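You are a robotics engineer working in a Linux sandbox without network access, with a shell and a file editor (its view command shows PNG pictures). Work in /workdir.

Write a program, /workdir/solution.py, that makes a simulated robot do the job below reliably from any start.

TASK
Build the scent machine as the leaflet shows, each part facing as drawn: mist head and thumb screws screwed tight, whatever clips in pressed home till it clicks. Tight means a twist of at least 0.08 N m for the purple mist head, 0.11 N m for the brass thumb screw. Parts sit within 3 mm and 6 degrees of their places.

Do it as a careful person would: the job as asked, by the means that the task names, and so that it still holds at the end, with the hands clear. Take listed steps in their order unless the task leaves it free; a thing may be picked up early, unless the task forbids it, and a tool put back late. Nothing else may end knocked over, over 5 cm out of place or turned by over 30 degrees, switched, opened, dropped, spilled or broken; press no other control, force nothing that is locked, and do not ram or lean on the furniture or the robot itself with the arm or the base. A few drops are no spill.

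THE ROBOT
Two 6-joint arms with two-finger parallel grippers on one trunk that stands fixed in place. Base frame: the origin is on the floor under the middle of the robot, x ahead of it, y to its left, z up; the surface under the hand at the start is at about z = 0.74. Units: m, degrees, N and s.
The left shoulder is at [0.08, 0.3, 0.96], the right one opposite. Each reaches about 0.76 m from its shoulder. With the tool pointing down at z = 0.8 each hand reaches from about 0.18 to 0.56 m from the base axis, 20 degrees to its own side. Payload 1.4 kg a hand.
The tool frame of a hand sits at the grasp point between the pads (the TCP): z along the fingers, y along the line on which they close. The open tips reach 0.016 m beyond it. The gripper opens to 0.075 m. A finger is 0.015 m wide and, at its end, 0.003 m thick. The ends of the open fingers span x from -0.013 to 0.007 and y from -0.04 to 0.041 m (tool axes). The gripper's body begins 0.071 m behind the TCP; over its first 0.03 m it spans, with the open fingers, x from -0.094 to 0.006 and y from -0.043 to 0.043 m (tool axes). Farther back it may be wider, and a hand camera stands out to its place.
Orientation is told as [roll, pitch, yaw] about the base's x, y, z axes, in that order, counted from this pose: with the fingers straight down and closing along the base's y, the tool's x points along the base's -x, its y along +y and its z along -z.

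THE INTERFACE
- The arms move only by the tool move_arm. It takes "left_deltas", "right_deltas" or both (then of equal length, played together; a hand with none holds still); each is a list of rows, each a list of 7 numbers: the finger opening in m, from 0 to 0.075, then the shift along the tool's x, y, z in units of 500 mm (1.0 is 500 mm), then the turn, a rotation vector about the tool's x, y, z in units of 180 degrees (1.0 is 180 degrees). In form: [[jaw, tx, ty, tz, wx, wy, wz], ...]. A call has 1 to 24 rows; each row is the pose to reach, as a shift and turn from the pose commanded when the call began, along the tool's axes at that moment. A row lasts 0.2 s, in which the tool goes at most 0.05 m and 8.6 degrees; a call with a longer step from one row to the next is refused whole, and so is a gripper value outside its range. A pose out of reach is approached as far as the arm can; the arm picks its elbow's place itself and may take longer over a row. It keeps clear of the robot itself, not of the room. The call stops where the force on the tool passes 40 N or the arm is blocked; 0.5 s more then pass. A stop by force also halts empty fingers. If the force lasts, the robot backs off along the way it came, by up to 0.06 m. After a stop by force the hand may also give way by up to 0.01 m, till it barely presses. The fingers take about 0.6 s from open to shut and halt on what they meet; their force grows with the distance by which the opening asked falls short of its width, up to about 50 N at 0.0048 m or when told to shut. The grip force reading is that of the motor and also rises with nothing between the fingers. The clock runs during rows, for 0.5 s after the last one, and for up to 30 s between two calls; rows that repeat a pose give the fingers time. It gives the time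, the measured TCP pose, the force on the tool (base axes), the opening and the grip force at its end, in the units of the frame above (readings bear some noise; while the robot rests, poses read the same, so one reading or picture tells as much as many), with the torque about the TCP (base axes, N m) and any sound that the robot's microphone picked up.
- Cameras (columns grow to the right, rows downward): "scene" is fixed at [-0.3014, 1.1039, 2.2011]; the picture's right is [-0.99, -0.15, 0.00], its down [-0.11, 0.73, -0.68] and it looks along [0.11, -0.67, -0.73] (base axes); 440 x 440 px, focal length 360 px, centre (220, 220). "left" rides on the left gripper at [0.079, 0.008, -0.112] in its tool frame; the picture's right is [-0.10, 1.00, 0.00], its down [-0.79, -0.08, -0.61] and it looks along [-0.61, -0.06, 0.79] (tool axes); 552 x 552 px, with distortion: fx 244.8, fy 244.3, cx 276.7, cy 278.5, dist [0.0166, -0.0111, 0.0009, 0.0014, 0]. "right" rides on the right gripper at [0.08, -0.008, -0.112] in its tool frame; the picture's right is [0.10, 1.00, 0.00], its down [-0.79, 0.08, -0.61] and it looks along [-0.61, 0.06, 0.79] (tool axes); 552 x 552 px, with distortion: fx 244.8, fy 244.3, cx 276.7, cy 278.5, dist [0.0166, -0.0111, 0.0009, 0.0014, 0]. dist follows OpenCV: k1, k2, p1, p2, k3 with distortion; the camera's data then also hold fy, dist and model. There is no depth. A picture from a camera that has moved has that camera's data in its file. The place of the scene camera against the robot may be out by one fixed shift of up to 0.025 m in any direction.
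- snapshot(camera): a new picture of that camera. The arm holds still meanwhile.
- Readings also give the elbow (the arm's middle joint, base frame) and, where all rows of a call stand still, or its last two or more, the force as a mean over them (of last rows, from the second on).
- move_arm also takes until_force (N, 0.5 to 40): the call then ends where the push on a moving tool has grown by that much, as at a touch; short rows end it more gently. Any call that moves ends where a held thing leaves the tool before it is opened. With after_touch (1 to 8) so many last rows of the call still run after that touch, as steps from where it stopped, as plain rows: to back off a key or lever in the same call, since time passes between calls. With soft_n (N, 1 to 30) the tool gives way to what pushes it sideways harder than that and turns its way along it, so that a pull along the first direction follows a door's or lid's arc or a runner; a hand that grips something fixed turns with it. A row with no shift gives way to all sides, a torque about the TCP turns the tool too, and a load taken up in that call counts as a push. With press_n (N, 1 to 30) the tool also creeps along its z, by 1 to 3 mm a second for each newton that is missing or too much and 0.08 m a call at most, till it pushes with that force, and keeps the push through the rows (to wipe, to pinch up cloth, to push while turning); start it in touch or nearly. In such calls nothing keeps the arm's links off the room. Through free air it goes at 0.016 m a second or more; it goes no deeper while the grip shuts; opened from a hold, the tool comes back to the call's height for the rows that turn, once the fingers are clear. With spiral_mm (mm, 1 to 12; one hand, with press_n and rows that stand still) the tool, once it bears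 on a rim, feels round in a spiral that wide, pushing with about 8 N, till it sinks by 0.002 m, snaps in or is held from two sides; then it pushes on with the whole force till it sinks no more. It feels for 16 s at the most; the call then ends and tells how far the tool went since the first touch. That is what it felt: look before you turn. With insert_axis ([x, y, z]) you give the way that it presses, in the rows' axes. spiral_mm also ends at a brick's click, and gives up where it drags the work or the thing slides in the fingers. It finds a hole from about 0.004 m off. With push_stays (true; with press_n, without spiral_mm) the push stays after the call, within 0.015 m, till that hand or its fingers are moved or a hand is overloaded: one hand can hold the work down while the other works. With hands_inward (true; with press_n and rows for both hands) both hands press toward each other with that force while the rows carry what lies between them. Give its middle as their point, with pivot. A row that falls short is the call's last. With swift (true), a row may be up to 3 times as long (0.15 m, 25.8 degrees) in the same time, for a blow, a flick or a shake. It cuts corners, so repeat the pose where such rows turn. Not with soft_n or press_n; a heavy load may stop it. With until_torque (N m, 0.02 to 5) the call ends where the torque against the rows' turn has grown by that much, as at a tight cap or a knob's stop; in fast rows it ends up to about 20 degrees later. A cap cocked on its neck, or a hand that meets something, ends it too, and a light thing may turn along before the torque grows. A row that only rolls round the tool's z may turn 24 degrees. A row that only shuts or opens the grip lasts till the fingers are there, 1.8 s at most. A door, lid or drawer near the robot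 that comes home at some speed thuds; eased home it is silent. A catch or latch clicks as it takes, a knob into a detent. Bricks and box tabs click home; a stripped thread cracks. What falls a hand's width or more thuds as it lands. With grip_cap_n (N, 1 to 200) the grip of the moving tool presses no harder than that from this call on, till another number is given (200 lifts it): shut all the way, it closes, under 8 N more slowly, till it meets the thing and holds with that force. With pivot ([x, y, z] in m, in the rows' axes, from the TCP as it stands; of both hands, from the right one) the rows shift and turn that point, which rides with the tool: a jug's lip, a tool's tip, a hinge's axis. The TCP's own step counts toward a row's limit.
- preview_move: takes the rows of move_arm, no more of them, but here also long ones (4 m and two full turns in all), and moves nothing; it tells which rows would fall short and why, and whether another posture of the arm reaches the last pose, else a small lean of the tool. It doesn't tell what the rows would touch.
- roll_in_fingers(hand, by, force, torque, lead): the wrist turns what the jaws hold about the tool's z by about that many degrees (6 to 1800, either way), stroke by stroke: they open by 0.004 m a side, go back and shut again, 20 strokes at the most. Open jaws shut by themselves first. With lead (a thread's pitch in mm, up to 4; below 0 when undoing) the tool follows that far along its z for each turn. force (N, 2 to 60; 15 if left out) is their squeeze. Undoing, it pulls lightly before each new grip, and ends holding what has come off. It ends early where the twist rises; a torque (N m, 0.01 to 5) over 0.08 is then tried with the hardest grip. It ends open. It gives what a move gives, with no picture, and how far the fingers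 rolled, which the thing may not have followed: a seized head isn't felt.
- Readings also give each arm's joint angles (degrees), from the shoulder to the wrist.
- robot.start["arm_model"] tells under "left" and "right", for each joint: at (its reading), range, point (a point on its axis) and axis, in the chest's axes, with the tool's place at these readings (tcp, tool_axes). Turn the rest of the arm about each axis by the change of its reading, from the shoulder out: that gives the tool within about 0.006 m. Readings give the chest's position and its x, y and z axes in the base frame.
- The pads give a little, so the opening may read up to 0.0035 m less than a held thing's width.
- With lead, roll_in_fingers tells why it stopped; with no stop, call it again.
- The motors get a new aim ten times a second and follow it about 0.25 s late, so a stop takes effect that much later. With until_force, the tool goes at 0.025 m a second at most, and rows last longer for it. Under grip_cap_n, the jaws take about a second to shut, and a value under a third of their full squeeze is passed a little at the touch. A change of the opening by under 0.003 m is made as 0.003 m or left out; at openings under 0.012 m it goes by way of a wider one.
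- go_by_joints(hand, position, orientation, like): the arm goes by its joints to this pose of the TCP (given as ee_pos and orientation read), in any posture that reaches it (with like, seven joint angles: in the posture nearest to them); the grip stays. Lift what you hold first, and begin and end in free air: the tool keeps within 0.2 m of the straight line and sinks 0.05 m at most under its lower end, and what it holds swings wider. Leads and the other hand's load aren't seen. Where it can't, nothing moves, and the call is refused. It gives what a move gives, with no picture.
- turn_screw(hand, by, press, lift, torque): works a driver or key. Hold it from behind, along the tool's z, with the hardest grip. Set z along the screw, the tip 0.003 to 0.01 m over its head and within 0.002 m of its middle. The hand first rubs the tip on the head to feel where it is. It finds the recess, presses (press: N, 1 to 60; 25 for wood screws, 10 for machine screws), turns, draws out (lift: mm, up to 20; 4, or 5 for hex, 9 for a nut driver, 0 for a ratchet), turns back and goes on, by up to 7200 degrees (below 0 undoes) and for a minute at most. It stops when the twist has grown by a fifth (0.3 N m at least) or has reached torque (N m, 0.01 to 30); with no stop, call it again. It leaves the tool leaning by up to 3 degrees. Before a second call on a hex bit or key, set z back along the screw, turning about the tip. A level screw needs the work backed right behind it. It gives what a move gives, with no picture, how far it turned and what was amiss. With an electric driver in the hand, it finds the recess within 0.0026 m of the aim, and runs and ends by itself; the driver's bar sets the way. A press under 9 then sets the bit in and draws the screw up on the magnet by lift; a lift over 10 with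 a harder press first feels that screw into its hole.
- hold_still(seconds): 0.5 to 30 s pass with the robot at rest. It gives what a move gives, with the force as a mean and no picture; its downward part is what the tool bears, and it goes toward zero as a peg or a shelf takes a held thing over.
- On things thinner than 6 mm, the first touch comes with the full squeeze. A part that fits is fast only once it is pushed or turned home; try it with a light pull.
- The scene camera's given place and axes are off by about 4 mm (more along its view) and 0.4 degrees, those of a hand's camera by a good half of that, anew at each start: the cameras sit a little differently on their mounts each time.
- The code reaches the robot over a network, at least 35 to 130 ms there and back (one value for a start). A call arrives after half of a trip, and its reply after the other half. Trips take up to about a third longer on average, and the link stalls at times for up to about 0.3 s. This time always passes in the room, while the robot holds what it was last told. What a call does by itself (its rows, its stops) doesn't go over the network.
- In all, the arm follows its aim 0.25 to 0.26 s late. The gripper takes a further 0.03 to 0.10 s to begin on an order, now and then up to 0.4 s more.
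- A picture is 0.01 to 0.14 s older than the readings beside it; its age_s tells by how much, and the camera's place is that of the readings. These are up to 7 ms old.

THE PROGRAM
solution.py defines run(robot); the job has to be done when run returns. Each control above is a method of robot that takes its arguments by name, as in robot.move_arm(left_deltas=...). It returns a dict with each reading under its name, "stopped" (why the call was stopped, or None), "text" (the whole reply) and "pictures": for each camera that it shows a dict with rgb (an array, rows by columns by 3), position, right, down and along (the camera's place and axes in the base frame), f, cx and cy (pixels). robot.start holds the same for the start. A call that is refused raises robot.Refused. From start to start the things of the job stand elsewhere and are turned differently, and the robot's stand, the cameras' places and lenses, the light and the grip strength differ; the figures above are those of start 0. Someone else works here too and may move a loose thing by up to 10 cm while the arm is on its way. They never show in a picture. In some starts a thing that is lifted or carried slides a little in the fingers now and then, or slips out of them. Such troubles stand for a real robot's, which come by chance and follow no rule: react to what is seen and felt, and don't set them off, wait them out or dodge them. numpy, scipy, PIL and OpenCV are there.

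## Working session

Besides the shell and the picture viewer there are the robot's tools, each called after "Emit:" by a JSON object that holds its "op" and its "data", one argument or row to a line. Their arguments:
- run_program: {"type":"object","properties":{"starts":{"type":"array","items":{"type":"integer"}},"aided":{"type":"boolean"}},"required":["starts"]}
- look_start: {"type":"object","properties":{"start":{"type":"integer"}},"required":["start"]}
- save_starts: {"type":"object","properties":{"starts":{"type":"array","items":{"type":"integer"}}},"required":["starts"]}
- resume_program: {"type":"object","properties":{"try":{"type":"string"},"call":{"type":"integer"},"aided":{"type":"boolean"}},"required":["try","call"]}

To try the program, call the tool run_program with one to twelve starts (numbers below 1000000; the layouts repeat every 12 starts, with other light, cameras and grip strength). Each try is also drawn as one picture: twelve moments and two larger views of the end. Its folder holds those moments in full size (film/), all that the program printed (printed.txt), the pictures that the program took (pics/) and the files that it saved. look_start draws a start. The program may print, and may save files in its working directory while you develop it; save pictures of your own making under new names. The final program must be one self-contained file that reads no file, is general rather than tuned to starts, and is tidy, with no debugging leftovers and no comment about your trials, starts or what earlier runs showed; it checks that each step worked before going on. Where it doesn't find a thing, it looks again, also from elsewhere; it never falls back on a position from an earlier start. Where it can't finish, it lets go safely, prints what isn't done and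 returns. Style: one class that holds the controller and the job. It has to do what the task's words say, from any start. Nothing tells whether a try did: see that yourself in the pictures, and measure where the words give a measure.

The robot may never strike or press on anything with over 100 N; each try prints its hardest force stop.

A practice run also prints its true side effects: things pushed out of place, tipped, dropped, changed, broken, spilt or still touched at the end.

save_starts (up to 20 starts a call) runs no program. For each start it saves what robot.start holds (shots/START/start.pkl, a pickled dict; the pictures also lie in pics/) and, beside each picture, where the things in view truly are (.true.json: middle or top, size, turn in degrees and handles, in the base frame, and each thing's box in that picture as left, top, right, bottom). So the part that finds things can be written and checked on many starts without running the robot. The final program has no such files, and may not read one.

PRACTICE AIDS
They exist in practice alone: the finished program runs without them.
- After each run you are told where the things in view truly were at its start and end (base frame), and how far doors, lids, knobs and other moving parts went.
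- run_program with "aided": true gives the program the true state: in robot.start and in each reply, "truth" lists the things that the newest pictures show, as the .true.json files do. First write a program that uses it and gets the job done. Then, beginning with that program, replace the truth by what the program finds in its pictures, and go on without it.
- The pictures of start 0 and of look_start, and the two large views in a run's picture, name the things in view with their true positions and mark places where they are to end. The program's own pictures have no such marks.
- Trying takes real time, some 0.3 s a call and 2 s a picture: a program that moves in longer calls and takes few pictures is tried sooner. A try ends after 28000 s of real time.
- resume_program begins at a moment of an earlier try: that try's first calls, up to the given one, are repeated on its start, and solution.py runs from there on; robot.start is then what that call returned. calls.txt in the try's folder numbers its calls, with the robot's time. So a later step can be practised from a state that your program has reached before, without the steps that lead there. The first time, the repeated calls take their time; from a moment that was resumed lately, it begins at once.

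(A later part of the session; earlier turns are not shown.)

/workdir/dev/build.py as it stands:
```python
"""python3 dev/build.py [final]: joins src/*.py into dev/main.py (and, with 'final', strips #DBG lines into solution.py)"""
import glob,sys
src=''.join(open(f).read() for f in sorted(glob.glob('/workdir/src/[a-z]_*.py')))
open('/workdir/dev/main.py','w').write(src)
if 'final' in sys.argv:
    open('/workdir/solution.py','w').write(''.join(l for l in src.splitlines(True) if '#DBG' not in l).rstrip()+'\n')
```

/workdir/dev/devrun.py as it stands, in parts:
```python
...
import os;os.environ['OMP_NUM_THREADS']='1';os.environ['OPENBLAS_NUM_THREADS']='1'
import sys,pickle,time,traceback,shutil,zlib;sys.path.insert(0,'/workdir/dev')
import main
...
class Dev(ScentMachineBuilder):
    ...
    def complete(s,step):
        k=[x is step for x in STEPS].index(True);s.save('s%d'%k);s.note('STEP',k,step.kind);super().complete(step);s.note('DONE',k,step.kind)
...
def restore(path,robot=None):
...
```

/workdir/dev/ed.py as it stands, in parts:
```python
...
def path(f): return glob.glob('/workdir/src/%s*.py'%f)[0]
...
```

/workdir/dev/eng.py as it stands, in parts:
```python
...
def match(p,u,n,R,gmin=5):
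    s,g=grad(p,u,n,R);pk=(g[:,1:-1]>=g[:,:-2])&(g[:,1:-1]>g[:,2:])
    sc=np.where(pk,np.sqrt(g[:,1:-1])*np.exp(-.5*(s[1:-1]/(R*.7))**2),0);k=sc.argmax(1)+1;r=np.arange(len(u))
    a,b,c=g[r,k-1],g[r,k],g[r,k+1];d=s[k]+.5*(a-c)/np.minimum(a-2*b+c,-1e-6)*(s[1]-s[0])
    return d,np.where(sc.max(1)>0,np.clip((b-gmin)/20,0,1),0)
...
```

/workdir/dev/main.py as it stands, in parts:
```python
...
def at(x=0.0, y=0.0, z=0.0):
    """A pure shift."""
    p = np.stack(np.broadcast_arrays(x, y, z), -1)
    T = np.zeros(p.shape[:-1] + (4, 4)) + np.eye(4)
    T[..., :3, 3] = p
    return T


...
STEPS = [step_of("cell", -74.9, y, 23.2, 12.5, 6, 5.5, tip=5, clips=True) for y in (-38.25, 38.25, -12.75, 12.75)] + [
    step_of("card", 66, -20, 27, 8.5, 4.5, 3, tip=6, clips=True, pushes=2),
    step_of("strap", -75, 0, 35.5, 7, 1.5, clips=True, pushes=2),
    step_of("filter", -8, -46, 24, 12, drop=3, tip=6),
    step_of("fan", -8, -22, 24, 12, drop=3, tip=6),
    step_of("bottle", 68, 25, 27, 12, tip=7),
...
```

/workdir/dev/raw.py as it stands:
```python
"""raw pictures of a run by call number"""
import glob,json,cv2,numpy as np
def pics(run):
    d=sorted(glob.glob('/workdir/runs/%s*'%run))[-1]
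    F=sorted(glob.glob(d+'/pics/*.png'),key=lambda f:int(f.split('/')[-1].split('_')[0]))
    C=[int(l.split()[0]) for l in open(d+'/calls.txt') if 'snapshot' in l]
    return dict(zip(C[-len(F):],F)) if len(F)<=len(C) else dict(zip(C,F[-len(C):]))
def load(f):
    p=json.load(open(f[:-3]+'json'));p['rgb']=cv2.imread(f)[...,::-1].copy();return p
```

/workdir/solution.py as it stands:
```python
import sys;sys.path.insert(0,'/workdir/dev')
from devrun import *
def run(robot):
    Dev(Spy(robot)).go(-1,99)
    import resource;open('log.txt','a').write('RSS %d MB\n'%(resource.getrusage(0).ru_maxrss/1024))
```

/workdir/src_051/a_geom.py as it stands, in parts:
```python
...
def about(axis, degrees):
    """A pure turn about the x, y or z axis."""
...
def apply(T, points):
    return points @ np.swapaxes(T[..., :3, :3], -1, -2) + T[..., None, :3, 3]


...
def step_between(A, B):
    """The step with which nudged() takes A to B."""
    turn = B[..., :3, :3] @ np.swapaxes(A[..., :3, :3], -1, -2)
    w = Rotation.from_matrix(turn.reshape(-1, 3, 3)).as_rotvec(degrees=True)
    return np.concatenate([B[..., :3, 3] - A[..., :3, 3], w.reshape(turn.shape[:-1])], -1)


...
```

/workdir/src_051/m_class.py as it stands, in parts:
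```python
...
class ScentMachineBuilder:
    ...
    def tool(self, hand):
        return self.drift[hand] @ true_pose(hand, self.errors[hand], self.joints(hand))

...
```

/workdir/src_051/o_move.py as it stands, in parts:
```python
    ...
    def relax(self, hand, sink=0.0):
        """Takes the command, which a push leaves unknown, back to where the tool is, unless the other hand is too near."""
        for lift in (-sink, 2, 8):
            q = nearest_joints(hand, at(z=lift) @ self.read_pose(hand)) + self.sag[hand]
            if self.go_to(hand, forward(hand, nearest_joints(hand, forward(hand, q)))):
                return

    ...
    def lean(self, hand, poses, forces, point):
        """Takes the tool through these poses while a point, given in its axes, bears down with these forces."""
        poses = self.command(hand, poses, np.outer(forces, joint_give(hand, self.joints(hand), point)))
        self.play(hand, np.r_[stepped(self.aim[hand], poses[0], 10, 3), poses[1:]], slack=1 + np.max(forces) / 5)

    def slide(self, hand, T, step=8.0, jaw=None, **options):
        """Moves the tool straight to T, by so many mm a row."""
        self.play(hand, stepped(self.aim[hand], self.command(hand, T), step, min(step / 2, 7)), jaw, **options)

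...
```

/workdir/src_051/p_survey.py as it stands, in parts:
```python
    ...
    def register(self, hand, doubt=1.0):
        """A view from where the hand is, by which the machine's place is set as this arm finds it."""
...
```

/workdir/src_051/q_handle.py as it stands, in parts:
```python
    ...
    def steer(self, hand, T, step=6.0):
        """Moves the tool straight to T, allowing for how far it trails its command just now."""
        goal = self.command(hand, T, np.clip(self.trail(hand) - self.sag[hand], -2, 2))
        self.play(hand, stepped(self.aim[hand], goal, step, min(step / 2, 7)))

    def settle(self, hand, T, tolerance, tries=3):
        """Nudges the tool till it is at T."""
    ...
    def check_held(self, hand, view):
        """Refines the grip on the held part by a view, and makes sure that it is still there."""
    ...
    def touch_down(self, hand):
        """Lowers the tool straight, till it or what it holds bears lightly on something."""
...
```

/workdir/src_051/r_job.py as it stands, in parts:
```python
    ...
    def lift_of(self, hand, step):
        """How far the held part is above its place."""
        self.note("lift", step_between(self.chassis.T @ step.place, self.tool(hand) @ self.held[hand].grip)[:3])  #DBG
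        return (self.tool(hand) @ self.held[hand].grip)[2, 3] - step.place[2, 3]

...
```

```bash
cd /workdir; cat > /tmp/cd.py <<'E'
import glob,re,sys
for d in sorted(sum([glob.glob('/workdir/runs/%s*'%a) for a in sys.argv[1:]],[])):
    on=False;out=[];n=0
    for l in open(d+'/log.txt'):
        m=re.match(r'#(\d+)',l)
        if m:n=int(m.group(1))
        if l.startswith('  STEP'):on=' card' in l
        if not on:continue
        l=re.sub(r' +',' ',l.strip())
        if l.startswith('TRUE(ch) card'):
            v=[float(x) for x in re.findall(r'-?\d+\.?\d*',l)];out.append('T(%.1f,%.1f,%.0f y%d t%.0f)'%(v[0]-66,v[1]+20,v[2]-27,v[3],v[4]))
        elif l.startswith('dip'):out.append('dip')
        elif l.startswith('TROUBLE'):out.append('!'+l[8:40]+'\n     ')
        elif l.startswith('handover'):out.append('H')
        elif l.startswith('plan'):out.append('P'+l.split()[2])
        elif 'heard' in l:out.append('snap')
        elif l.startswith('in line'):out.append('line')
        elif l.startswith('touched'):out.append('press')
    print(d[-11:],' '.join(out)[:900])
E
python3 /tmp/cd.py 047 048 051
```

```text
047_start60 P7.93 H H T(0.4,-4.8,14 y0 t0) snap T(0.4,-4.8,-1 y0 t2)
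047_start61 P10.90 H H T(0.6,-4.2,14 y-1 t1) snap T(-0.4,-5.1,-1 y-1 t2)
047_start62 P5.89 H T(0.0,-5.0,13 y-1 t0) snap T(0.0,-5.0,-1 y0 t1)
047_start63 P8.06 H H !the fingers shut to 53 mm on the
      P24.26 !the card has to be taken in anot
      P8.43 H T(-0.1,-3.7,14 y0 t0) snap T(-0.1,-3.7,-1 y0 t2)
047_start64 P8.07 H H T(0.6,-4.2,13 y0 t0) snap T(-0.4,-5.1,-1 y0 t1)
047_start65 P9.50 H H T(-0.1,-3.7,16 y0 t0) snap T(-0.1,-4.7,-1 y0 t2)
047_start66 P6.30 !the right hand did not get throu
      P6.09 H T(-0.4,-5.1,14 y0 t0) dip !the right hand did not get throu
      P6.61 H T(0.6,-3.2,13 y1 t0) snap T(0.6,-4.2,-1 y1 t1)
047_start67 P6.34 H T(1.0,-4.0,14 y0 t0) snap T(0.0,-4.0,-1 y0 t1)
047_start68 P5.68 H T(2.0,-1.0,15 y-1 t1) dip T(0.0,-3.0,14 y0 t1) dip T(0.0,-5.0,13 y0 t1) dip T(0.0,-4.0,1 y-1 t2) press snap
048_start69 P21.99 !the fingers shut to 18 mm on the
      Pinf !there is no way to take the card
      P24.70 !the fingers shut to 0 mm on the 
      P19.93 !the right hand did not get throu
      P22.00 !the card is not in the fingers a
      P10.80 H !the fingers shut to 27 mm on the
      P12.56 !the fingers shut to 9 mm on the 
      P11.80 !the card is not in the fingers a
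      P14.31 H !the card cannot be handed over a
      P8.44 H T(-1.0,-5.0,15 y0 t1) snap T(0.0,-4.0,-1 y0 t1)
048_start70 P7.93 H H T(0.0,-2.0,13 y0 t1) dip snap T(1.0,-3.0,-1 y0 t2)
048_start71 P8.07 H !the fingers shut to 55 mm on the
      P8.54 H H T(-0.6,-4.9,14 y0 t1) snap T(-0.6,-4.9,-1 y0 t1)
048_start72 P7.93 H H T(-1.7,-3.7,15 y-1 t0) snap T(-0.6,-5.6,-1 y-1 t2)
048_start73 P10.91 H H T(-0.4,-4.1,13 y0 t0) snap T(-0.4,-4.1,-1 y0 t2)
048_start74 P6.09 H T(0.0,-5.0,13 y0 t1) dip T(1.0,-5.0,12 y0 t1) snap T(0.0,-5.0,-1 y0 t1)
048_start76 
048_start78 P6.31 !the fingers shut to 11 mm on the
      P6.18 H T(0.1,-6.3,12 y-1 t1) snap T(0.2,-5.3,-1 y-1 t1)
048_start80 P6.21 H T(0.2,-5.3,12 y-1 t0) dip T(-0.8,-3.3,15 y-1 t1) dip T(0.2,-4.3,13 y0 t1) snap T(0.2,-4.3,-1 y0 t1)
051_start75 
051_start77 P9.50 H H T(-0.6,-2.9,14 y0 t0) snap T(-0.6,-3.9,-1 y0 t3)
051_start79 P6.64 H T(-0.4,-4.1,14 y0 t0) snap T(-0.4,-5.1,-1 y0 t1)
051_start81 P26.28 !the card has to be taken in anot
      P21.64 !the card has to be taken in anot
      P10.31 H !the card cannot be handed over a
      P5.89 H T(0.2,6.2,8 y-180 t3) dip !the card is not in the fingers a
      P20.17 !the fingers shut to 0 mm on the 
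      Pinf !there was no way to take the car
      Pinf !there was no way to take the car
      P17.25 !the fingers shut to 9 mm on the 
      Pinf !there was no way to take the car
      P13.60 H H T(0.4,-1.8,13 y0 t1) dip T(-1.6,-1.9,12 y0 t1) dip T(0.4,-2.8,13 y0 t0) dip T(-1.6,-3.9,15 y0 t1) line T(0.4,-3.8,4 y0 t1) press !the card did not click
      T(0.4,-0.8,3 y0 t11) P2.75 T(0.5,-5.8,18 y-4 t6) T(1.5,-5.8,14 y-4 t6) dip T(2.4,-2.8,13 y-4 t5) dip T(3.5,-5.8,12 y-4 t5) dip T(1.4,-2.8,13 y0 t0) dip line T(0.6,-12.8,1 y0 t35) !the card does not sit in its pla
      T(0.6,-12.8,1 y0 t35) P11.48 !the left hand did not get throug
  
051_start82 P8.63 H H T(0.0,-6.0,15 y0 t0) dip snap T(1.0,-5.0,-1 y0 t3)
051_start83 P8.07 H !the fingers shut to 55 mm on the
      P8.49 H H T(-1.0,-4.0,14 y0 t1) dip T(0.0,-5.0,15 y0 t1) dip T(-2.0,-4.0,12 y0 t1) dip line T(1.0,-6.0,3 y-1 t13) !the card does not sit in its pla
      T(1.0,-6.0,3 y-1 t13) P2.31 T(0.0,-5.0,14 y0 t0) snap T(0.0,-5.0,-1 y0 t1)
051_start84 P7.93 H H T(-0.2,-2.7,14 y1 t0) dip T(-0.2,-2.7,13 y0 t0) snap T(-0.1,-3.7,-1 y0 t2)
051_start85 P10.87 H H T(1.0,-2.0,14 y1 t0) dip T(1.0,-3.0,15 y0 t0) dip T(0.0,-3.0,14 y0 t1) dip line T(3.0,-5.0,3 y-1 t14) !the card does not sit in its pla
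      T(3.0,-5.0,3 y-1 t14) P5.82 !the card is not where it was
      T(3.0,-5.0,3 y-1 t14) P2.62 T(1.0,-4.0,13 y1 t0) snap T(0.0,-4.0,-1 y1 t2)
051_start86 P6.09 H T(-0.5,-6.1,13 y0 t0) snap T(0.6,-5.2,-1 y0 t2)
```

```bash
cd /workdir; grep -n "STEP 4\|STEP 5\|CHECKPOINT s[45]" runs/051_start83/log.txt runs/051_start85/log.txt; awk '/STEP 4/,/STEP 5/' runs/051_start83/log.txt | grep -n "TRUE(ch) card" ; python3 - <<'E'
import re
n=0;on=False
for l in open('/workdir/runs/051_start83/log.txt'):
    m=re.match(r'#(\d+)',l)
    if m:n=int(m.group(1))
    if 'TRUE(ch) card' in l: print(n,l.strip())
E
```

```text
runs/051_start83/log.txt:750:  CHECKPOINT s4 call 364 clock 617 real 716 cpu 127
runs/051_start83/log.txt:751:  STEP 4 card
runs/051_start83/log.txt:1182:  CHECKPOINT s5 call 599 clock 1007 real 1014 cpu 149
runs/051_start83/log.txt:1183:  STEP 5 strap
runs/051_start85/log.txt:778:  CHECKPOINT s4 call 384 clock 630 real 777 cpu 141
runs/051_start85/log.txt:779:  STEP 4 card
runs/051_start85/log.txt:1191:  CHECKPOINT s5 call 606 clock 985 real 1027 cpu 160
runs/051_start85/log.txt:1192:  STEP 5 strap
178:  TRUE(ch) card [ 65. -24.  41.] yaw 0 tilt 1.0
246:  TRUE(ch) card [ 66. -25.  42.] yaw 0 tilt 1.0
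309:  TRUE(ch) card [ 64. -24.  39.] yaw 0 tilt 1.0
350:  TRUE(ch) card [ 67. -26.  30.] yaw -1 tilt 13.0
363:  TRUE(ch) card [ 67. -26.  30.] yaw -1 tilt 13.0
413:  TRUE(ch) card [ 66. -25.  41.] yaw 0 tilt 0.0
430:  TRUE(ch) card [ 66. -25.  26.] yaw 0 tilt 1.0
469 TRUE(ch) card [ 65. -24.  41.] yaw 0 tilt 1.0
505 TRUE(ch) card [ 66. -25.  42.] yaw 0 tilt 1.0
536 TRUE(ch) card [ 64. -24.  39.] yaw 0 tilt 1.0
560 TRUE(ch) card [ 67. -26.  30.] yaw -1 tilt 13.0
568 TRUE(ch) card [ 67. -26.  30.] yaw -1 tilt 13.0
587 TRUE(ch) card [ 66. -25.  41.] yaw 0 tilt 0.0
598 TRUE(ch) card [ 66. -25.  26.] yaw 0 tilt 1.0
```

```bash
cd /workdir; python3 dev/lg.py 051_start83 450 570 'settled|anchor|register|bear|vote|spot|rose|  held|by machine'
```

```text
#451 t780 r {n2, grip_cap_n: 45} F[-2.2, -0.1, 0.4] w48.7 g42
456 HELD card 1.3 [-0.4 -0.0 0.1 -0.2 -0.2 -0.3]
458 HELD card 1.2 [-0.6 -0.0 0.5 -0.1 -0.7 -0.3]
460 HELD card 1.2 [-0.7 -0.0 0.6 -0.0 -0.9 -0.3]
464 HELD card 1.2 [-0.5 -0.0 0.3 -0.1 -1.0 -0.4]
469 TRUE(ch) card [ 65. -24. 41.] yaw 0 tilt 1.0
472 lift [2.6 2.2 7.8]
472 lift [2.6 2.2 7.8]
472 lift [2.3 2.2 8.3]
478 dip 1 [ 1.4 3.6 5.9 5.7 -0.1 -0.1]
480 slid [0.9 3.8 5.9 6.3 0.0 0.0]
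481 slid [ 0.9 -2.8 4.3 7.7 -0.3 0.1]
482 slid [ 0.2 1.3 6.7 1.5 0.0 -0.0]
485 lift [0.5 2.5 6.7]
490 lift [-0.3 2.3 7.3]
492 HELD card 1.1 [-0.8 0.0 0.6 -0.1 -1.3 -0.2]
494 HELD card 1.2 [-0.9 0.0 0.9 -0.0 -1.1 -0.1]
500 HELD card 1.1 [-0.8 0.0 0.7 -0.1 -1.1 -0.3]
505 TRUE(ch) card [ 66. -25. 42.] yaw 0 tilt 1.0
508 lift [-0.0 -0.4 6.9]
508 lift [-0.0 -0.4 6.9]
508 lift [-0.6 -0.4 8.1]
515 dip -1 [ 0.7 -1.6 10.0 -6.1 0.0 -0.1]
517 slid [ 1.4 -2.4 10.2 -6.0 0. 0.0]
518 slid [ 0.2 -0.0 10.7 -7.7 0.4 -0.1]
519 slid [ 1.0 -1.1 8.3 -1.1 -0.1 0.0]
522 lift [ 1.4 -1.5 8.4]
527 lift [-0.7 -2.1 8.9]
529 HELD card 1.1 [-1.2 0.0 1.3 -0.2 -1.2 -0.3]
531 HELD card 1.2 [-1.5 0.0 1.7 -0.2 -1.1 -0.3]
534 HELD card 1.2 [-1.2 0.0 1.3 -0.3 -1.1 -0.4]
536 TRUE(ch) card [ 64. -24. 39.] yaw 0 tilt 1.0
539 lift [0.6 1.9 8.1]
539 lift [0.6 1.9 8.1]
539 lift [0.5 1.9 8.4]
546 dip -1 [-0.2 -1.6 6.1 -6.0 -0.1 -0.0]
548 slid [ 0.4 -2.7 6.5 -6.1 -0.0 -0.1]
549 slid [-1.0 0.5 5.2 -8.0 0.1 -0.0]
550 slid [ 0.2 -2.7 7.5 -1.6 -0.2 -0.0]
553 lift [-0.6 -2.5 7.6]
554 in line card [-0.6 -2.5 7.6 -1.8 -0.3 0.0]
561 is_in card 0.90 0.69 [ -1.63 -0.83 2.92 -12.11 -6.06 -0.73]
561 TRUE(ch) card [ 67. -26. 30.] yaw -1 tilt 13.0
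561 TROUBLE the card does not sit in its place
569 is_in card 0.77 0.56 [ -1.91 0.17 2.44 -11.9 -5.99 -0.8 ]
569 TRUE(ch) card [ 67. -26. 30.] yaw -1 tilt 13.0
```

View /workdir/pics/m.png

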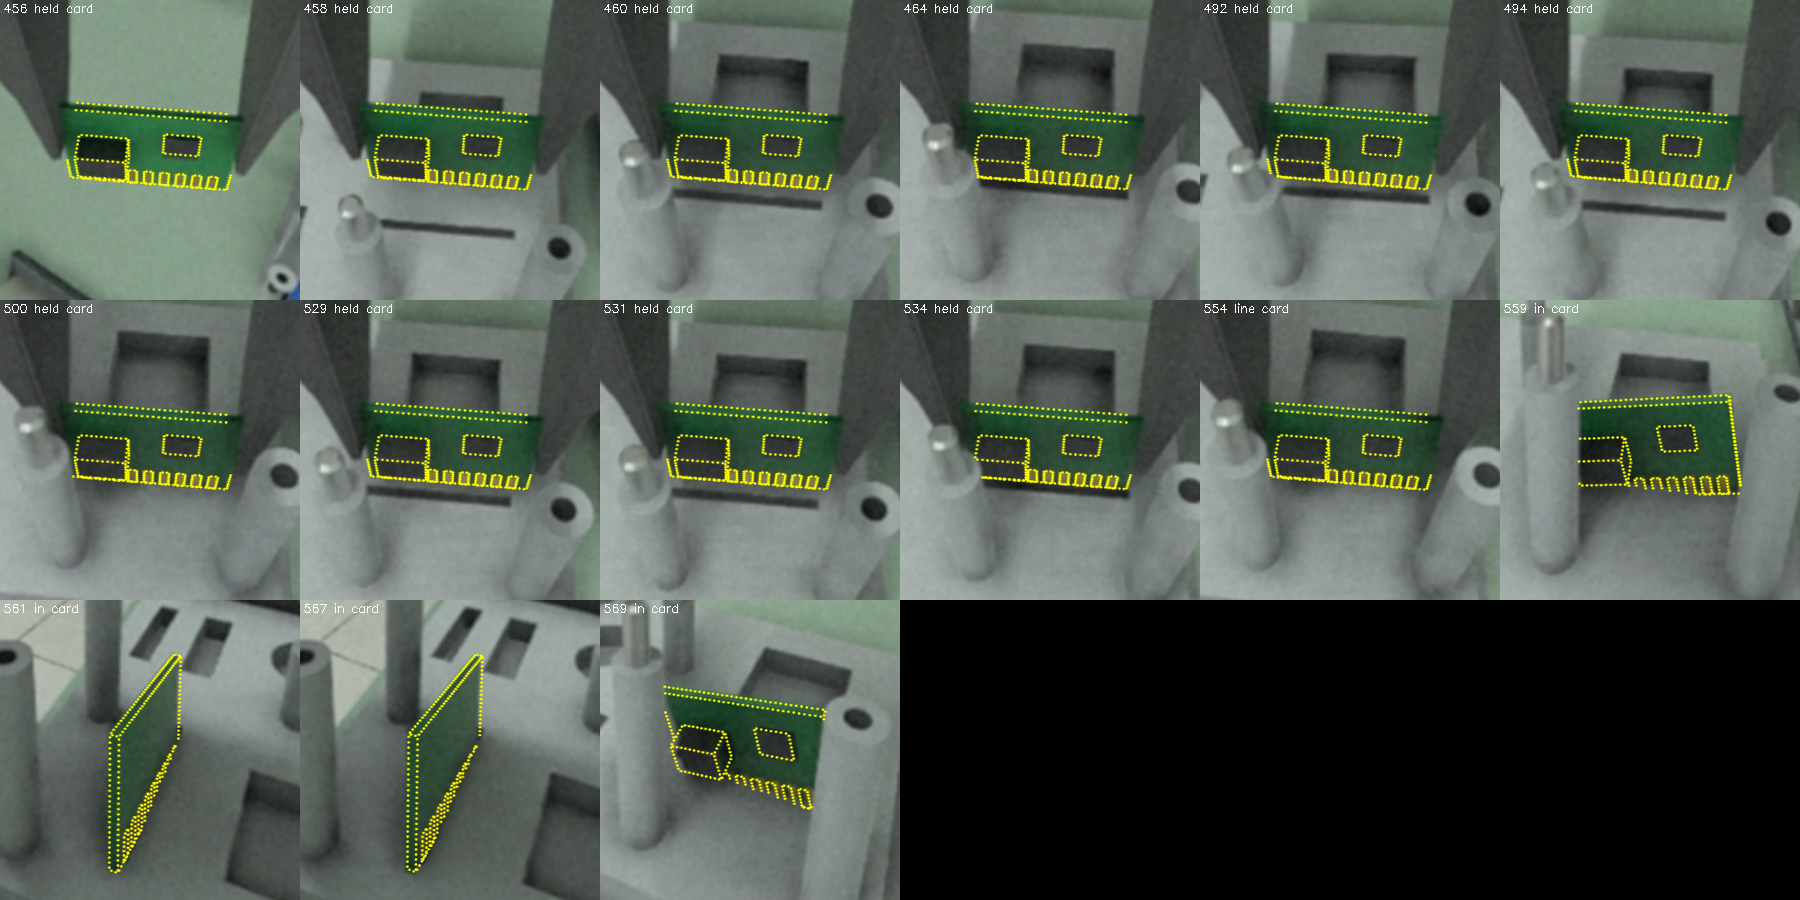

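```bash
cd /workdir; cat > /tmp/sol_card.py <<'E'
import sys;sys.path.insert(0,'/workdir/dev')
from devrun import *
class X(Dev):
    def dip(self, hand, part, place, tip, v):
        def end_at(side):
            corners = apply(place, part.shape.corners)
            return at(side * (side * corners[:, 0]).max(), place[1, 3], corners[:, 2].min())
        def poses(side, along, across, swivel, tip, lift=0.0):
            end, middle = end_at(side), at(*place[:3, 3])
            lift += (self.tool(hand) @ part.grip @ inv(place) @ end - end)[2, 3]
            return (self.chassis.T @ at(side * along, across, lift) @ end @ about("y", side * tip) @ inv(end)
                    @ middle @ about("z", swivel) @ inv(middle) @ place @ inv(part.grip))
        def wave(count, rows):
            return np.sin(2 * np.pi * count * np.arange(1, rows + 1) / rows)
        short=4.5;side=self.rng.choice([-1,1]);L=np.linspace
        if v=='C':tip=4
        point = (part.grip @ inv(place) @ end_at(side))[:3, 3]
        start = poses(side, -short, 0, 0, tip, 5)
        self.slide(hand, at(z=5) @ self.tool(hand), 4.0)
        self.steer(hand, start, 3.0);self.settle(hand, start, 1.0, 2);self.touch_down(hand)
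        def st():
            o=step_between(place, inv(self.chassis.T)@self.tool(hand) @ part.grip);return '(%.1f %.1f z%.1f t%.1f)'%(o[0]*side,o[1],o[2],o[4]*side)
        out=[st()]
        ph={'A':((-short, wave(1.5, 47) * L(short + 6, short, 47), 0, tip,4),(L(-short, 9, 23), 3 * wave(3, 23), 1.5 * wave(2, 23), tip,4),(L(9, 3, 16), 2 * wave(1, 16), wave(2, 16), L(tip, 0, 16),4)),
            'B':((-short, wave(1.5, 71) * L(short + 6, short, 71), 0, tip,4),(L(-short, 14, 23), 3 * wave(3, 23), 1.5 * wave(2, 23), tip,3),(L(14, 10, 23), 3 * wave(3, 23), 1.5*wave(2, 23), L(tip, 0, 23),3)),
            'C':((-short, wave(1.5, 71) * L(short + 6, short, 71), 0, tip,5),(L(-short, 14, 23), 3 * wave(3, 23), 1.5 * wave(2, 23), L(tip,tip-2,23),3),(L(14, 8, 23), 3 * wave(3, 23), 2*wave(2, 23), L(tip-2, -1, 23),3))}[v]
        for along, across, swivel, tips,f in ph:
            self.lean(hand, poses(side, along, across, swivel, tips), f, point);out.append(st())
        self.relax(hand);self.touch_down(hand);out.append(st())
        return ' '.join(out)
    def edge_in(self,hand,part,step,place):
        def over(lift): return at(z=lift) @ self.chassis.T @ place @ inv(part.grip)
        for k in range(18):
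            v='ABC'[k%3];a=self.rng.random()*2*np.pi;aside=2.0*np.array([np.cos(a),np.sin(a)])
            self.settle(hand, at(*aside) @ over(step.rim + 5), 0.6, 5)
            self.touch_down(hand);l0=self.lift_of(hand,step);r='direct'
            if l0>5.8: r=self.dip(hand,part,place,6,v)
            print(v,np.round(aside,1),'l0 %.1f'%l0,r,'clicks',self.clicks)
            self.relax(hand);self.slide(hand,at(z=step.rim+20-self.lift_of(hand,step))@self.tool(hand),5.0);self.clicks=0
            self.check_held(hand,self.register(hand,4));self.steer(hand,over(step.rim+10));self.check_held(hand,self.register(hand,1))
        raise KeyboardInterrupt
def run(robot):
    s=os.getcwd().split('start')[-1].split('_')[0]
    b=restore('/workdir/runs/051_start%s/ck_s4.pkl'%s,robot);b.__class__=X
    try:b.complete(STEPS[4])
    except KeyboardInterrupt:pass
E
cp /tmp/sol_card.py solution.py; ls runs | grep -c . ; ls -d runs/049* runs/050*; python3 dev/build.py
```

```text
109
runs/049_start78
runs/050_start70
```

Emit:
{"op": "resume_program", "data": {
  "try": "051_start83",
  "call": 364,
  "aided": true
}}

```text
start 83: the program ran to its end; ended at 1353 s after 454 calls; force stops 0; side effects: sm circuit is still touched; picture: runs/052_start83/film.png
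truly, at the start (base frame, m): scent machine chassis middle [0.587, 0.073, 0.784], turned -116.0 degrees; black fan middle [0.572, -0.387, 0.746], turned 6.0 degrees; yellow air filter middle [0.453, -0.225, 0.768], turned -90.0 degrees; air pump middle [0.597, -0.138, 0.771], turned -80.0 degrees; square oil bottle middle [0.657, -0.304, 0.769], turned 72.0 degrees; white suction tube middle [0.415, -0.221, 0.773], turned 169.0 degrees; white cover middle [0.622, 0.385, 0.794], turned -90.0 degrees; blue cell middle [0.521, 0.528, 0.747], turned 10.0 degrees; blue cell middle [0.452, 0.288, 0.753], turned -99.0 degrees; blue cell middle [0.565, 0.235, 0.747], turned 177.0 degrees; blue cell middle [0.419, 0.553, 0.747], turned -140.0 degrees; red cell strap middle [0.517, 0.33, 0.751], turned 0.0 degrees; green circuit card middle [0.551, -0.119, 0.75], turned -41.0 degrees; orange air bridge middle [0.509, -0.166, 0.753], turned -104.0 degrees; purple mist head middle [0.479, -0.303, 0.761], turned 25.0 degrees; brass thumb screw middle [0.462, -0.371, 0.752], turned 155.0 degrees
truly, at the end (base frame, m): scent machine chassis middle [0.433, 0.033, 0.784], turned -90.0 degrees; black fan middle [0.572, -0.387, 0.746], turned 6.0 degrees; yellow air filter middle [0.453, -0.225, 0.768], turned -90.0 degrees; air pump middle [0.597, -0.138, 0.771], turned -80.0 degrees; square oil bottle middle [0.657, -0.304, 0.769], turned 72.0 degrees; white suction tube middle [0.415, -0.221, 0.773], turned 169.0 degrees; white cover middle [0.624, 0.381, 0.794], turned -89.0 degrees; blue cell middle [0.42, 0.108, 0.763], turned -90.0 degrees; blue cell middle [0.395, 0.108, 0.763], turned -90.0 degrees; blue cell middle [0.471, 0.108, 0.764], turned -90.0 degrees; blue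 cell middle [0.446, 0.108, 0.763], turned -89.0 degrees; red cell strap middle [0.52, 0.325, 0.751], turned 1.0 degrees; green circuit card middle [0.412, -0.031, 0.794], turned -90.0 degrees; orange air bridge middle [0.509, -0.166, 0.753], turned -104.0 degrees; purple mist head middle [0.479, -0.303, 0.761], turned 26.0 degrees; brass thumb screw middle [0.462, -0.371, 0.752], turned 155.0 degrees
A [ 0.5 -1.9] l0 8.1 (-1.5 0.4 z3.8 t5.8) (-3.0 1.1 z3.9 t6.3) (0.0 -0.1 z3.0 t8.1) (-2.9 0.8 z5.3 t1.6) (-3.1 1.0 z5.5 t1.6) clicks 0
B [0.4 2. ] l0 2.5 direct clicks 0
C [-1.7 -1. ] l0 7.9 (-2.4 1.7 z9.0 t3.7) (-2.5 1.5 z9.1 t3.9) (0.9 0.4 z9.6 t4.4) (4.3 0.3 z7.6 t-0.1) (4.7 0.9 z7.6 t-0.2) clicks 0
A [ 1.4 -1.4] l0 6.9 (-2.4 -0.3 z3.7 t6.4) (-3.3 0.3 z4.4 t6.5) (-0.6 -1.4 z3.2 t8.4) (-3.2 -0.4 z5.3 t1.9) (-3.1 -0.6 z5.8 t1.9) clicks 0
B [1.5 1.3] l0 6.6 (-2.1 -0.3 z4.4 t5.8) (-3.0 -0.0 z4.5 t6.3) (3.6 -1.2 z3.2 t8.2) (0.9 -0.3 z0.5 t2.2) (-0.1 -0.1 z0.2 t2.2) clicks 0
C [ 0.5 -1.9] l0 6.0 (-3.6 -0.2 z4.5 t4.3) (-4.1 0.4 z4.4 t4.5) (-1.4 -0.4 z4.1 t4.9) (-1.8 -0.6 z5.5 t1.4) (-2.7 0.1 z5.4 t1.6) clicks 0
A [ 1.7 -1.1] l0 7.4 (-2.5 -0.1 z4.8 t6.4) (-3.7 0.2 z4.7 t6.5) (-0.9 -1.4 z3.8 t8.2) (-3.9 -0.7 z5.6 t1.9) (-4.3 -0.8 z6.1 t1.9) clicks 0
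B [1.1 1.7] l0 6.4 (-2.2 -1.2 z3.9 t6.2) (-3.4 -0.3 z4.1 t6.5) (3.7 -1.7 z2.9 t8.2) (1.2 -1.7 z0.6 t2.3) (-0.5 -0.1 z0.4 t2.2) clicks 0
C [-1.2 -1.6] l0 5.8 direct clicks 0
A [-1.4  1.4] l0 8.0 (-3.6 0.8 z5.0 t6.2) (-3.1 0.6 z5.1 t6.3) (-0.2 -0.9 z4.0 t8.4) (-2.9 -0.1 z6.4 t1.7) (-3.5 0.2 z6.5 t1.9) clicks 0
B [ 0.9 -1.8] l0 7.1 (-3.1 1.1 z5.1 t7.0) (-3.7 0.2 z4.7 t6.5) (3.9 -0.0 z3.9 t7.8) (1.5 -0.6 z1.9 t2.4) (0.0 0.1 z1.7 t2.9) clicks 0
C [-0.8 -1.8] l0 7.2 (-4.9 -1.3 z8.9 t4.3) (-4.3 -0.7 z9.3 t4.2) (-1.5 -2.2 z9.4 t5.0) (3.9 -0.5 z7.5 t-0.2) (4.6 0.4 z7.5 t-0.3) clicks 0
A [-0.3 -2. ] l0 6.7 (-2.1 -0.2 z4.2 t6.3) (-3.3 0.4 z4.7 t6.3) (-0.3 -0.9 z3.8 t8.0) (-3.3 0.4 z5.9 t1.8) (-3.2 0.7 z6.1 t1.8) clicks 0
B [ 0.2 -2. ] l0 2.4 direct clicks 0
C [ 1.5 -1.4] l0 6.5 (-4.1 1.1 z5.1 t4.4) (-4.6 0.7 z5.3 t4.3) (3.9 0.8 z4.8 t4.3) (1.4 0.2 z2.3 t0.8) (1.0 1.1 z1.5 t1.3) clicks 0
A [-1.1  1.7] l0 7.3 (-2.9 -0.1 z8.9 t5.8) (-3.2 0.1 z9.1 t6.0) (0.7 0.0 z9.5 t7.9) (-0.9 0.1 z6.0 t1.0) (-1.8 0.8 z6.1 t1.3) clicks 0
B [-0.2 -2. ] l0 4.2 direct clicks 0
C [ 0.9 -1.8] l0 1.6 direct clicks 0
```

```bash
cd /workdir; cat > /tmp/dp.py <<'E'
import glob,re,sys,collections
S=collections.defaultdict(list)
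for d in sorted(sum([glob.glob('/workdir/runs/%s*'%a) for a in sys.argv[1:]],[])):
    L=[re.sub(r' +',' ',l.strip()) for l in open(d+'/log.txt')];kind=None
    for i,l in enumerate(L):
        if l.startswith('STEP'):kind=l.split(' ',2)[2];S[kind+' n'].append(1)
        if l.startswith('dip'):
            z=[float(re.findall(r'-?\d+\.?\d*',l)[3])];lift=None
            for m in L[i+1:i+40]:
                if m.startswith('slid'):z.append(float(re.findall(r'-?\d+\.?\d*',m)[2]))
                if m.startswith('lift'):lift=float(re.findall(r'-?\d+\.?\d*',m)[2]);break
            S[kind].append('%s:%s>%s'%(d[-2:],'/'.join('%.0f'%x for x in z),'-' if lift is None else '%.0f'%lift))
for k,v in S.items():
    if not k.endswith(' n'):print(k,len(S[k+' n']),' '.join(v))
E
python3 /tmp/dp.py 047 048 051
```

```text
fan 23 61:10/10/9/10>11 61:13/14/14/12>12 61:10/10/9/10>10 63:9/9/8/0>-1 65:8/9/5/1>1 67:9/9/8/1>-1 68:11/10/9/11>10 69:12/2/1/-1>-1 72:12/12/13/10>10 73:9/9/3/-1>-1 74:8/8/1/-1>-1 78:9/8/6/9>9 78:8/9/7/10>10 80:-1/-0/-0/-3>-2 77:8/8/8/9>9 77:8/8/7/9>9 77:10/10/3/-1>-1 79:11/12/12/10>10 84:9/10/8/-1>-2 85:11/10/10/12>11 86:12/12/12/11>10 86:9/9/3/-2>-2
bottle 22 63:9/9/3/-1>-1 65:7/7/6/5>6 65:9/9/8/5>5 65:9/9/8/6>5 65:9/9/8/5>5 65:9/9/7/10>10 66:9/9/8/-1>-1 69:7/7/2/-1>-1 80:16/12/12/10>10
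pump 22 63:9/7/5/0>-0 67:1/1/1/-1>-1 68:9/0/-0/-1>-1 69:1/1/1/-1>-0 71:-1/-1/-2/-2>-2 74:13/10/1/-1>-0 78:14/0/-0/-3>-3 80:14/1/0/-2>-1 77:0/0/0/-1>-1 83:12/1/-0/-2>-2 86:9/-0/-1/-2>-2
cover 18 63:22/22/20/7>6 63:17/15/5/6>6 63:15/14/15/18>18 63:23/22/20/16>17 63:15/15/15/16>16 63:23/22/20/17>17 63:22/22/19/9>7 63:17/16/6/7>6 63:23/22/20/17>18 63:15/14/14/8>7 63:10/6/4/4>5 63:47/35/22/14>6 63:14/8/7/7>7 63:16/16/16/17>17 63:23/23/22/20>20 63:13/8/6/7>6 63:16/14/15/16>17 63:23/21/19/7>5 63:14/8/6/6>6 63:23/21/20/17>6 63:14/8/5/4>4
cell 104 64:12/12/9/11>12 64:12/11/9/11>11 64:12/11/9/11>12 64:11/11/10/12>13 64:11/10/9/11>12 64:11/11/10/11>12 64:10/9/8/3>3 67:10/8/8/7>6 80:9/8/5/3>3 77:10/10/6/3>2 79:14/14/13/15>15 79:15/15/13/16>16 79:19/15/16/14>13 79:13/12/7/8>9 81:9/9/9/2>2
card 25 66:6/6/5/7>7 68:11/11/12/8>8 68:6/6/5/8>8 68:6/6/4/2>1 70:6/6/4/2>1 74:6/6/4/7>7 80:12/11/12/10>9 80:11/11/11/9>9 81:7/8/7/9>9 81:10/11/11/9>8 81:11/12/12/9>9 81:6/6/5/7>8 81:6/5/2/4>4 81:10/11/12/9>9 81:10/11/11/9>9 81:10/10/11/8>8 82:5/6/4/2>1 83:6/6/4/7>7 83:10/10/11/8>8 83:6/7/5/8>8 84:11/11/11/9>8 85:11/11/11/9>9 85:6/6/5/7>8 85:6/6/5/8>7
filter 23 69:10/10/9/11>11 80:9/9/7/-1>-1 82:9/9/5/1>-0 83:9/10/9/0>-0 85:9/9/8/10>10 86:9/9/8/10>10
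```

```bash
cd /workdir; cat dev/rv.py; grep -n "examine card\|snap #6[0-9][0-9]\|before card\|plan card\|TROUBLE" runs/051_start81/log.txt | cut -c1-220 | sed -n 1,70p
```

```text
"""rebuild views of a run offline"""
import sys,re,os;sys.path.insert(0,'/workdir/dev')
from devrun import *
import raw
class Run:
    def __init__(s,run):
        s.d='/workdir/runs/'+run;s.P=raw.pics(run);s.ck=[];s.nom={}
        for k in range(18):
            f=s.d+'/ck_s%d.pkl'%k
            if os.path.exists(f):s.ck.append((pickle.loads(zlib.decompress(open(f,'rb').read()))[0],f,k))
        for v in restore(s.d+'/ck_stock.pkl').views:
            if v.hand not in s.nom:s.nom[v.hand]=inv(forward(v.hand,v.q))@s.cam(raw.load(s.P[v.n]))
    def cam(s,p):
        T=at(*(1000*np.array(p['position'])-[0,0,TABLE_HEIGHT]));T[:3,:3]=Rotation.from_matrix(np.array([p['right'],p['down'],p['along']]).T).as_matrix();return T
    def state(s,n):
        f,k=[(f,k) for m,f,k in s.ck if m<n][-1];b=restore(f);b.true=b.save=lambda *a:None;return b,STEPS[k]
    def view(s,b,n,jaw=75):
        p=raw.load(s.P[n]);h='left' if 'left' in s.P[n] else 'right'
        if h not in s.nom:return None
        q=inverse(h,s.cam(p)@inv(s.nom[h]))[0];g=table_gain(p['rgb'])
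        v=make_view(p,b.gain[h] if g is None else g,true_pose(h,b.errors[h],q)@b.mount[h]);v.hand,v.q,v.jaw,v.n=h,q,jaw,n;b.mask_fingers(v);return v
756:  examine card [(1.07, 0.73, ([-1.7 , -2.09,  0.44, -0.28, -1.64, -0.79])), (0.99, 0.65, ([ 1.71, -2.4 , -1.33,  0.29, -3.23,  0.01]))]
757:  plan card 26.28 bold right None 50 [0.   5.92 2.61] tilts 44.58 140.00 z 27.00 [inf, inf, inf, 26.3, inf]
761:  before card 0.71 0.64 [-0.88  2.12  0.94 -0.69  0.17 -1.12]
793:  TROUBLE the card has to be taken in another way 
804:  examine card [(1.06, 0.68, ([ -3.85,   0.22,  -1.45,  -5.74, -12.6 ,  10.89])), (1.22, 0.78, ([ -1.48,   0.63,  -2.85,  -8.11, -13.58,  10.95]))]
805:  plan card 21.64 bold right None 38 [-12.61  10.57  -0.  ] tilts 25.88 90.00 z 27.00 [inf, inf, inf, 21.6, inf]
809:  before card 1.37 0.90 [ 3.   -5.52 -0.92  3.32  0.73  0.38]
832:  TROUBLE the card has to be taken in another way 
843:  examine card [(1.25, 0.77, ([-0.12, -2.01, -1.52, 14.66,  2.7 ,  0.19])), (1.25, 0.78, ([-0.04, -1.93, -1.81, 14.76,  2.73,  0.25]))]
844:  plan card 10.31 bold right 2 38 [-5.17  9.82 -0.  ] tilts 5.15 90.00 z 27.00 [inf, inf, inf, 20.7, 10.3]
848:  before card 1.22 0.81 [ 0.2  -0.96 -0.64 -0.45 -0.4  -0.2 ]
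877:  before card 1.05 0.73 [ 1.48 -7.6  -2.23 -1.46  0.02  0.2 ]
891:  TROUBLE the card cannot be handed over as it is held 
912:  examine card [(0.35, 0.2, ([-7.09, -3.76, -2.33, -3.77, -4.25,  0.99])), (0.89, 0.61, ([  -5.86,   -5.58,  -10.09,   81.53, -141.17,   73.35]))]
913:  plan card 5.89  left 1 50 [ 0.  11.  -8.5] tilts 2.13 90.00 z 27.00 [inf, 20.5, inf, inf, 5.9]
917:  before card 1.35 0.94 [ 5.64 -1.63 -2.54 -2.02 -1.46  0.03]
943:  before card 0.71 0.45 [-3.07 -2.38  4.8   0.11  2.27  0.82]
1060:  TROUBLE the card is not in the fingers as it should be 
1082:  examine card [(0.33, 0.26, ([-3.72, -2.5 , -0.23,  6.54, -1.58, -0.76])), (1.2, 0.8, ([  2.51,   8.78, -21.72,  43.07, 119.51, 127.05]))]
1083:  plan card 20.17 bold right 2 50 [ -0.   -12.73  15.04] tilts 20.33 70.00 z 27.00 [inf, inf, inf, 24.8, 20.2]
1087:  before card 1.01 0.89 [ 1.08  0.51  0.04 -0.39  0.09  0.25]
1096:  TROUBLE the fingers shut to 0 mm on the card 
1107:  examine card [(0.52, 0.34, ([  1.85,  -7.  ,  -1.33,   9.1 ,  13.51, -10.87])), (1.16, 0.77, ([ 12.4 , -17.67,  -1.13,   0.27,  -0.03, -24.61]))]
1108:  plan card inf bold left [] 50 [  0.    1.5 -12. ] tilts 89.50 180.00 z 27.00 [inf, inf, inf, inf]
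1123:  TROUBLE there was no way to take the card 
1134:  examine card [(0.5, 0.35, ([ 5.95, -2.8 ,  0.08, -2.36, -0.83, -1.63])), (1.18, 0.8, ([ 22.28, -18.2 ,   0.05,  -0.32,   0.22,   0.05]))]
1135:  plan card inf bold left [] 50 [  0.    1.5 -12. ] tilts 89.12 180.00 z 27.00 [inf, inf, inf, inf]
1138:  snap #601 right
1149:  TROUBLE there was no way to take the card 
1155:  snap #615 right
1158:  snap #617 right
1160:  examine card [(1.09, 0.73, ([10.22, -5.96,  0.48,  1.  ,  0.05,  3.05])), (1.15, 0.79, ([10.33, -5.97,  0.65,  0.36, -0.19,  2.88]))]
1161:  plan card 17.25 bold right 2 38 [ -0.78 -13.06   0.  ] tilts 10.11 90.00 z 27.00 [inf, inf, inf, 28.8, 17.3]
1163:  snap #619 right
1165:  before card 1.19 0.75 [-0.59  0.98 -1.56  0.47  1.05  0.5 ]
1174:  TROUBLE the fingers shut to 9 mm on the card 
1180:  snap #632 right
1183:  snap #634 right
1185:  examine card [(0.59, 0.32, ([ 8.58,  3.06,  0.53, -0.88,  5.73, -9.09])), (1.16, 0.8, ([  6.34,   2.24,   0.97,  -0.87,  -0.56, -28.85]))]
1186:  plan card inf bold left [] 50 [  0.    1.5 -12. ] tilts 89.13 180.00 z 27.00 [inf, inf, inf, inf]
1189:  snap #637 right
1201:  TROUBLE there was no way to take the card 
1207:  snap #652 right
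1210:  snap #654 right
1212:  examine card [(0.16, 0.12, ([2.29, 3.66, 1.83, 1.89, 5.7 , 0.96])), (0.81, 0.64, ([  25.29,   -0.02,    4.8 , -168.7 ,  -59.59,   -6.85]))]
1216:  snap #656 right
1219:  snap #658 right
1221:  examine card [(1.15, 0.79, ([ 0.36, -0.56, -0.1 , -0.05,  0.02,  0.1 ])), (1.16, 0.79, ([ 0.29, -0.58,  0.08, -0.08,  0.02,  0.08]))]
1222:  plan card 13.60 bold right 2 38 [  1.5 -13.    0. ] tilts 0.69 90.00 z 27.00 [inf, inf, inf, 25.2, 13.6]
1225:  snap #661 right
1227:  before card 1.19 0.74 [ 0.2   0.11 -0.46  0.34  0.31 -0.42]
1238:  snap #670 right
1242:  snap #672 right
1253:  snap #678 right
1258:  snap #680 left
1259:  before card 1.32 0.87 [ 2.99 -6.66  0.06 -2.85  0.52 -0.5 ]
1269:  snap #689 left
1278:  snap #694 left
1283:  snap #696 right
1284:  before card 0.86 0.63 [ 0.36 -1.25 -0.72  1.35 -0.79 -0.44]
1564:  TROUBLE the card did not click 
1585:  examine card [(0.9, 0.65, ([-0.02, -0.14,  0.  ,  0.38, -0.31, -0.18])), (0.9, 0.63, ([-0.03,  0.01, -0.03, -0.44, -0.35, -0.15]))]
1586:  plan card 2.75  right [] 50 [-0.  -1.5 19. ] tilts 15.04 0.00 z 27.00 [inf, 24.3, 2.7, 21.0]
1591:  before card 1.15 0.71 [-0.09 -0.08 -0.72  0.06  0.63  0.19]
1911:  TROUBLE the card does not sit in its place 
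1932:  examine card [(0.61, 0.33, ([-0.12, -0.56,  0.67,  2.54, -0.57,  0.5 ])), (0.61, 0.35, ([  -6.02,    4.52,   -2.8 , -154.91,    1.14,  -68.99]))]
1933:  plan card 11.48 bold left 1 50 [  0.     6.8  -18.78] tilts 4.94 150.00 z 27.00 [inf, 26.3, inf, 23.1, 11.5]
1938:  TROUBLE the left hand did not get through its move (stopped in row 6 (left hand): the force on the tool passed its limit at 40 N (the readings are from after the stop); the commanded pose is now the measured one) 
1961:  examine card [(0.39, 0.31, ([-3.11,  0.64,  0.37, -7.99,  5.  ,  2.48])), (0.39, 0.21, ([ -9.97,  -7.85,   3.93, -69.33,  -3.85, -13.43]))]
1972:  examine card [(1.0, 0.77, ([-0.11,  0.37,  0.04, -0.02,  0.04, -0.02])), (0.49, 0.25, ([  3.75, -15.32,  14.55, 105.33,  10.27,  28.09]))]
```

```bash
cd /workdir; sed -n '891,965p' runs/051_start81/log.txt | grep -v "settled\|anchor\|^#\|  held" | cut -c1-170; sed -n '891,892p;1060,1061p' runs/051_start81/log.txt | cut -c1-60; python3 dev/lg.py 051_start81 425 505 '.' 
```

```text
  TROUBLE the card cannot be handed over as it is held 
  rose 30 23.83
  put down 9.32 [451.6  425.31  15.8 ]
  snap #464 left
  snap #466 left
  examine card [(0.35, 0.2, ([-7.09, -3.76, -2.33, -3.77, -4.25,  0.99])), (0.89, 0.61, ([  -5.86,   -5.58,  -10.09,   81.53, -141.17,   73.35]))]
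  plan card 5.89  left 1 50 [ 0.  11.  -8.5] tilts 2.13 90.00 z 27.00 [inf, 20.5, inf, inf, 5.9]
  snap #468 left
  before card 1.35 0.94 [ 5.64 -1.63 -2.54 -2.02 -1.46  0.03]
  rose 25 20.95
  snap #477 left
  HELD card  1.22 [-0.02  0.19  2.77 -0.41  0.83  1.07]
  handover 1.02 [460.  50. 150.] [ 0.   -0.87 -0.5 ] [ 0.52  0.42 -0.75] 50
  snap #482 left
  HELD card  1.26 [ 0.07  0.22  2.53 -0.43  1.46  1.01]
  snap #484 right
  before card 0.71 0.45 [-3.07 -2.38  4.8   0.11  2.27  0.82]
  snap #496 right
  snap #498 right
  HELD card  0.79 [ 0.55 -0.74  0.79  0.53 -0.34 -0.62]
  TROUBLE the card cannot be handed over as it is held 
#451 t781 go_by_joints r {} F[-0.4, -0.4, 0.8] w47.9 g0 
  TROUBLE the card is not in the fingers as it should be 
#545 t925 go_by_joints l {} F[0.5, -0.4, 0.1] w59.7 g0 
```

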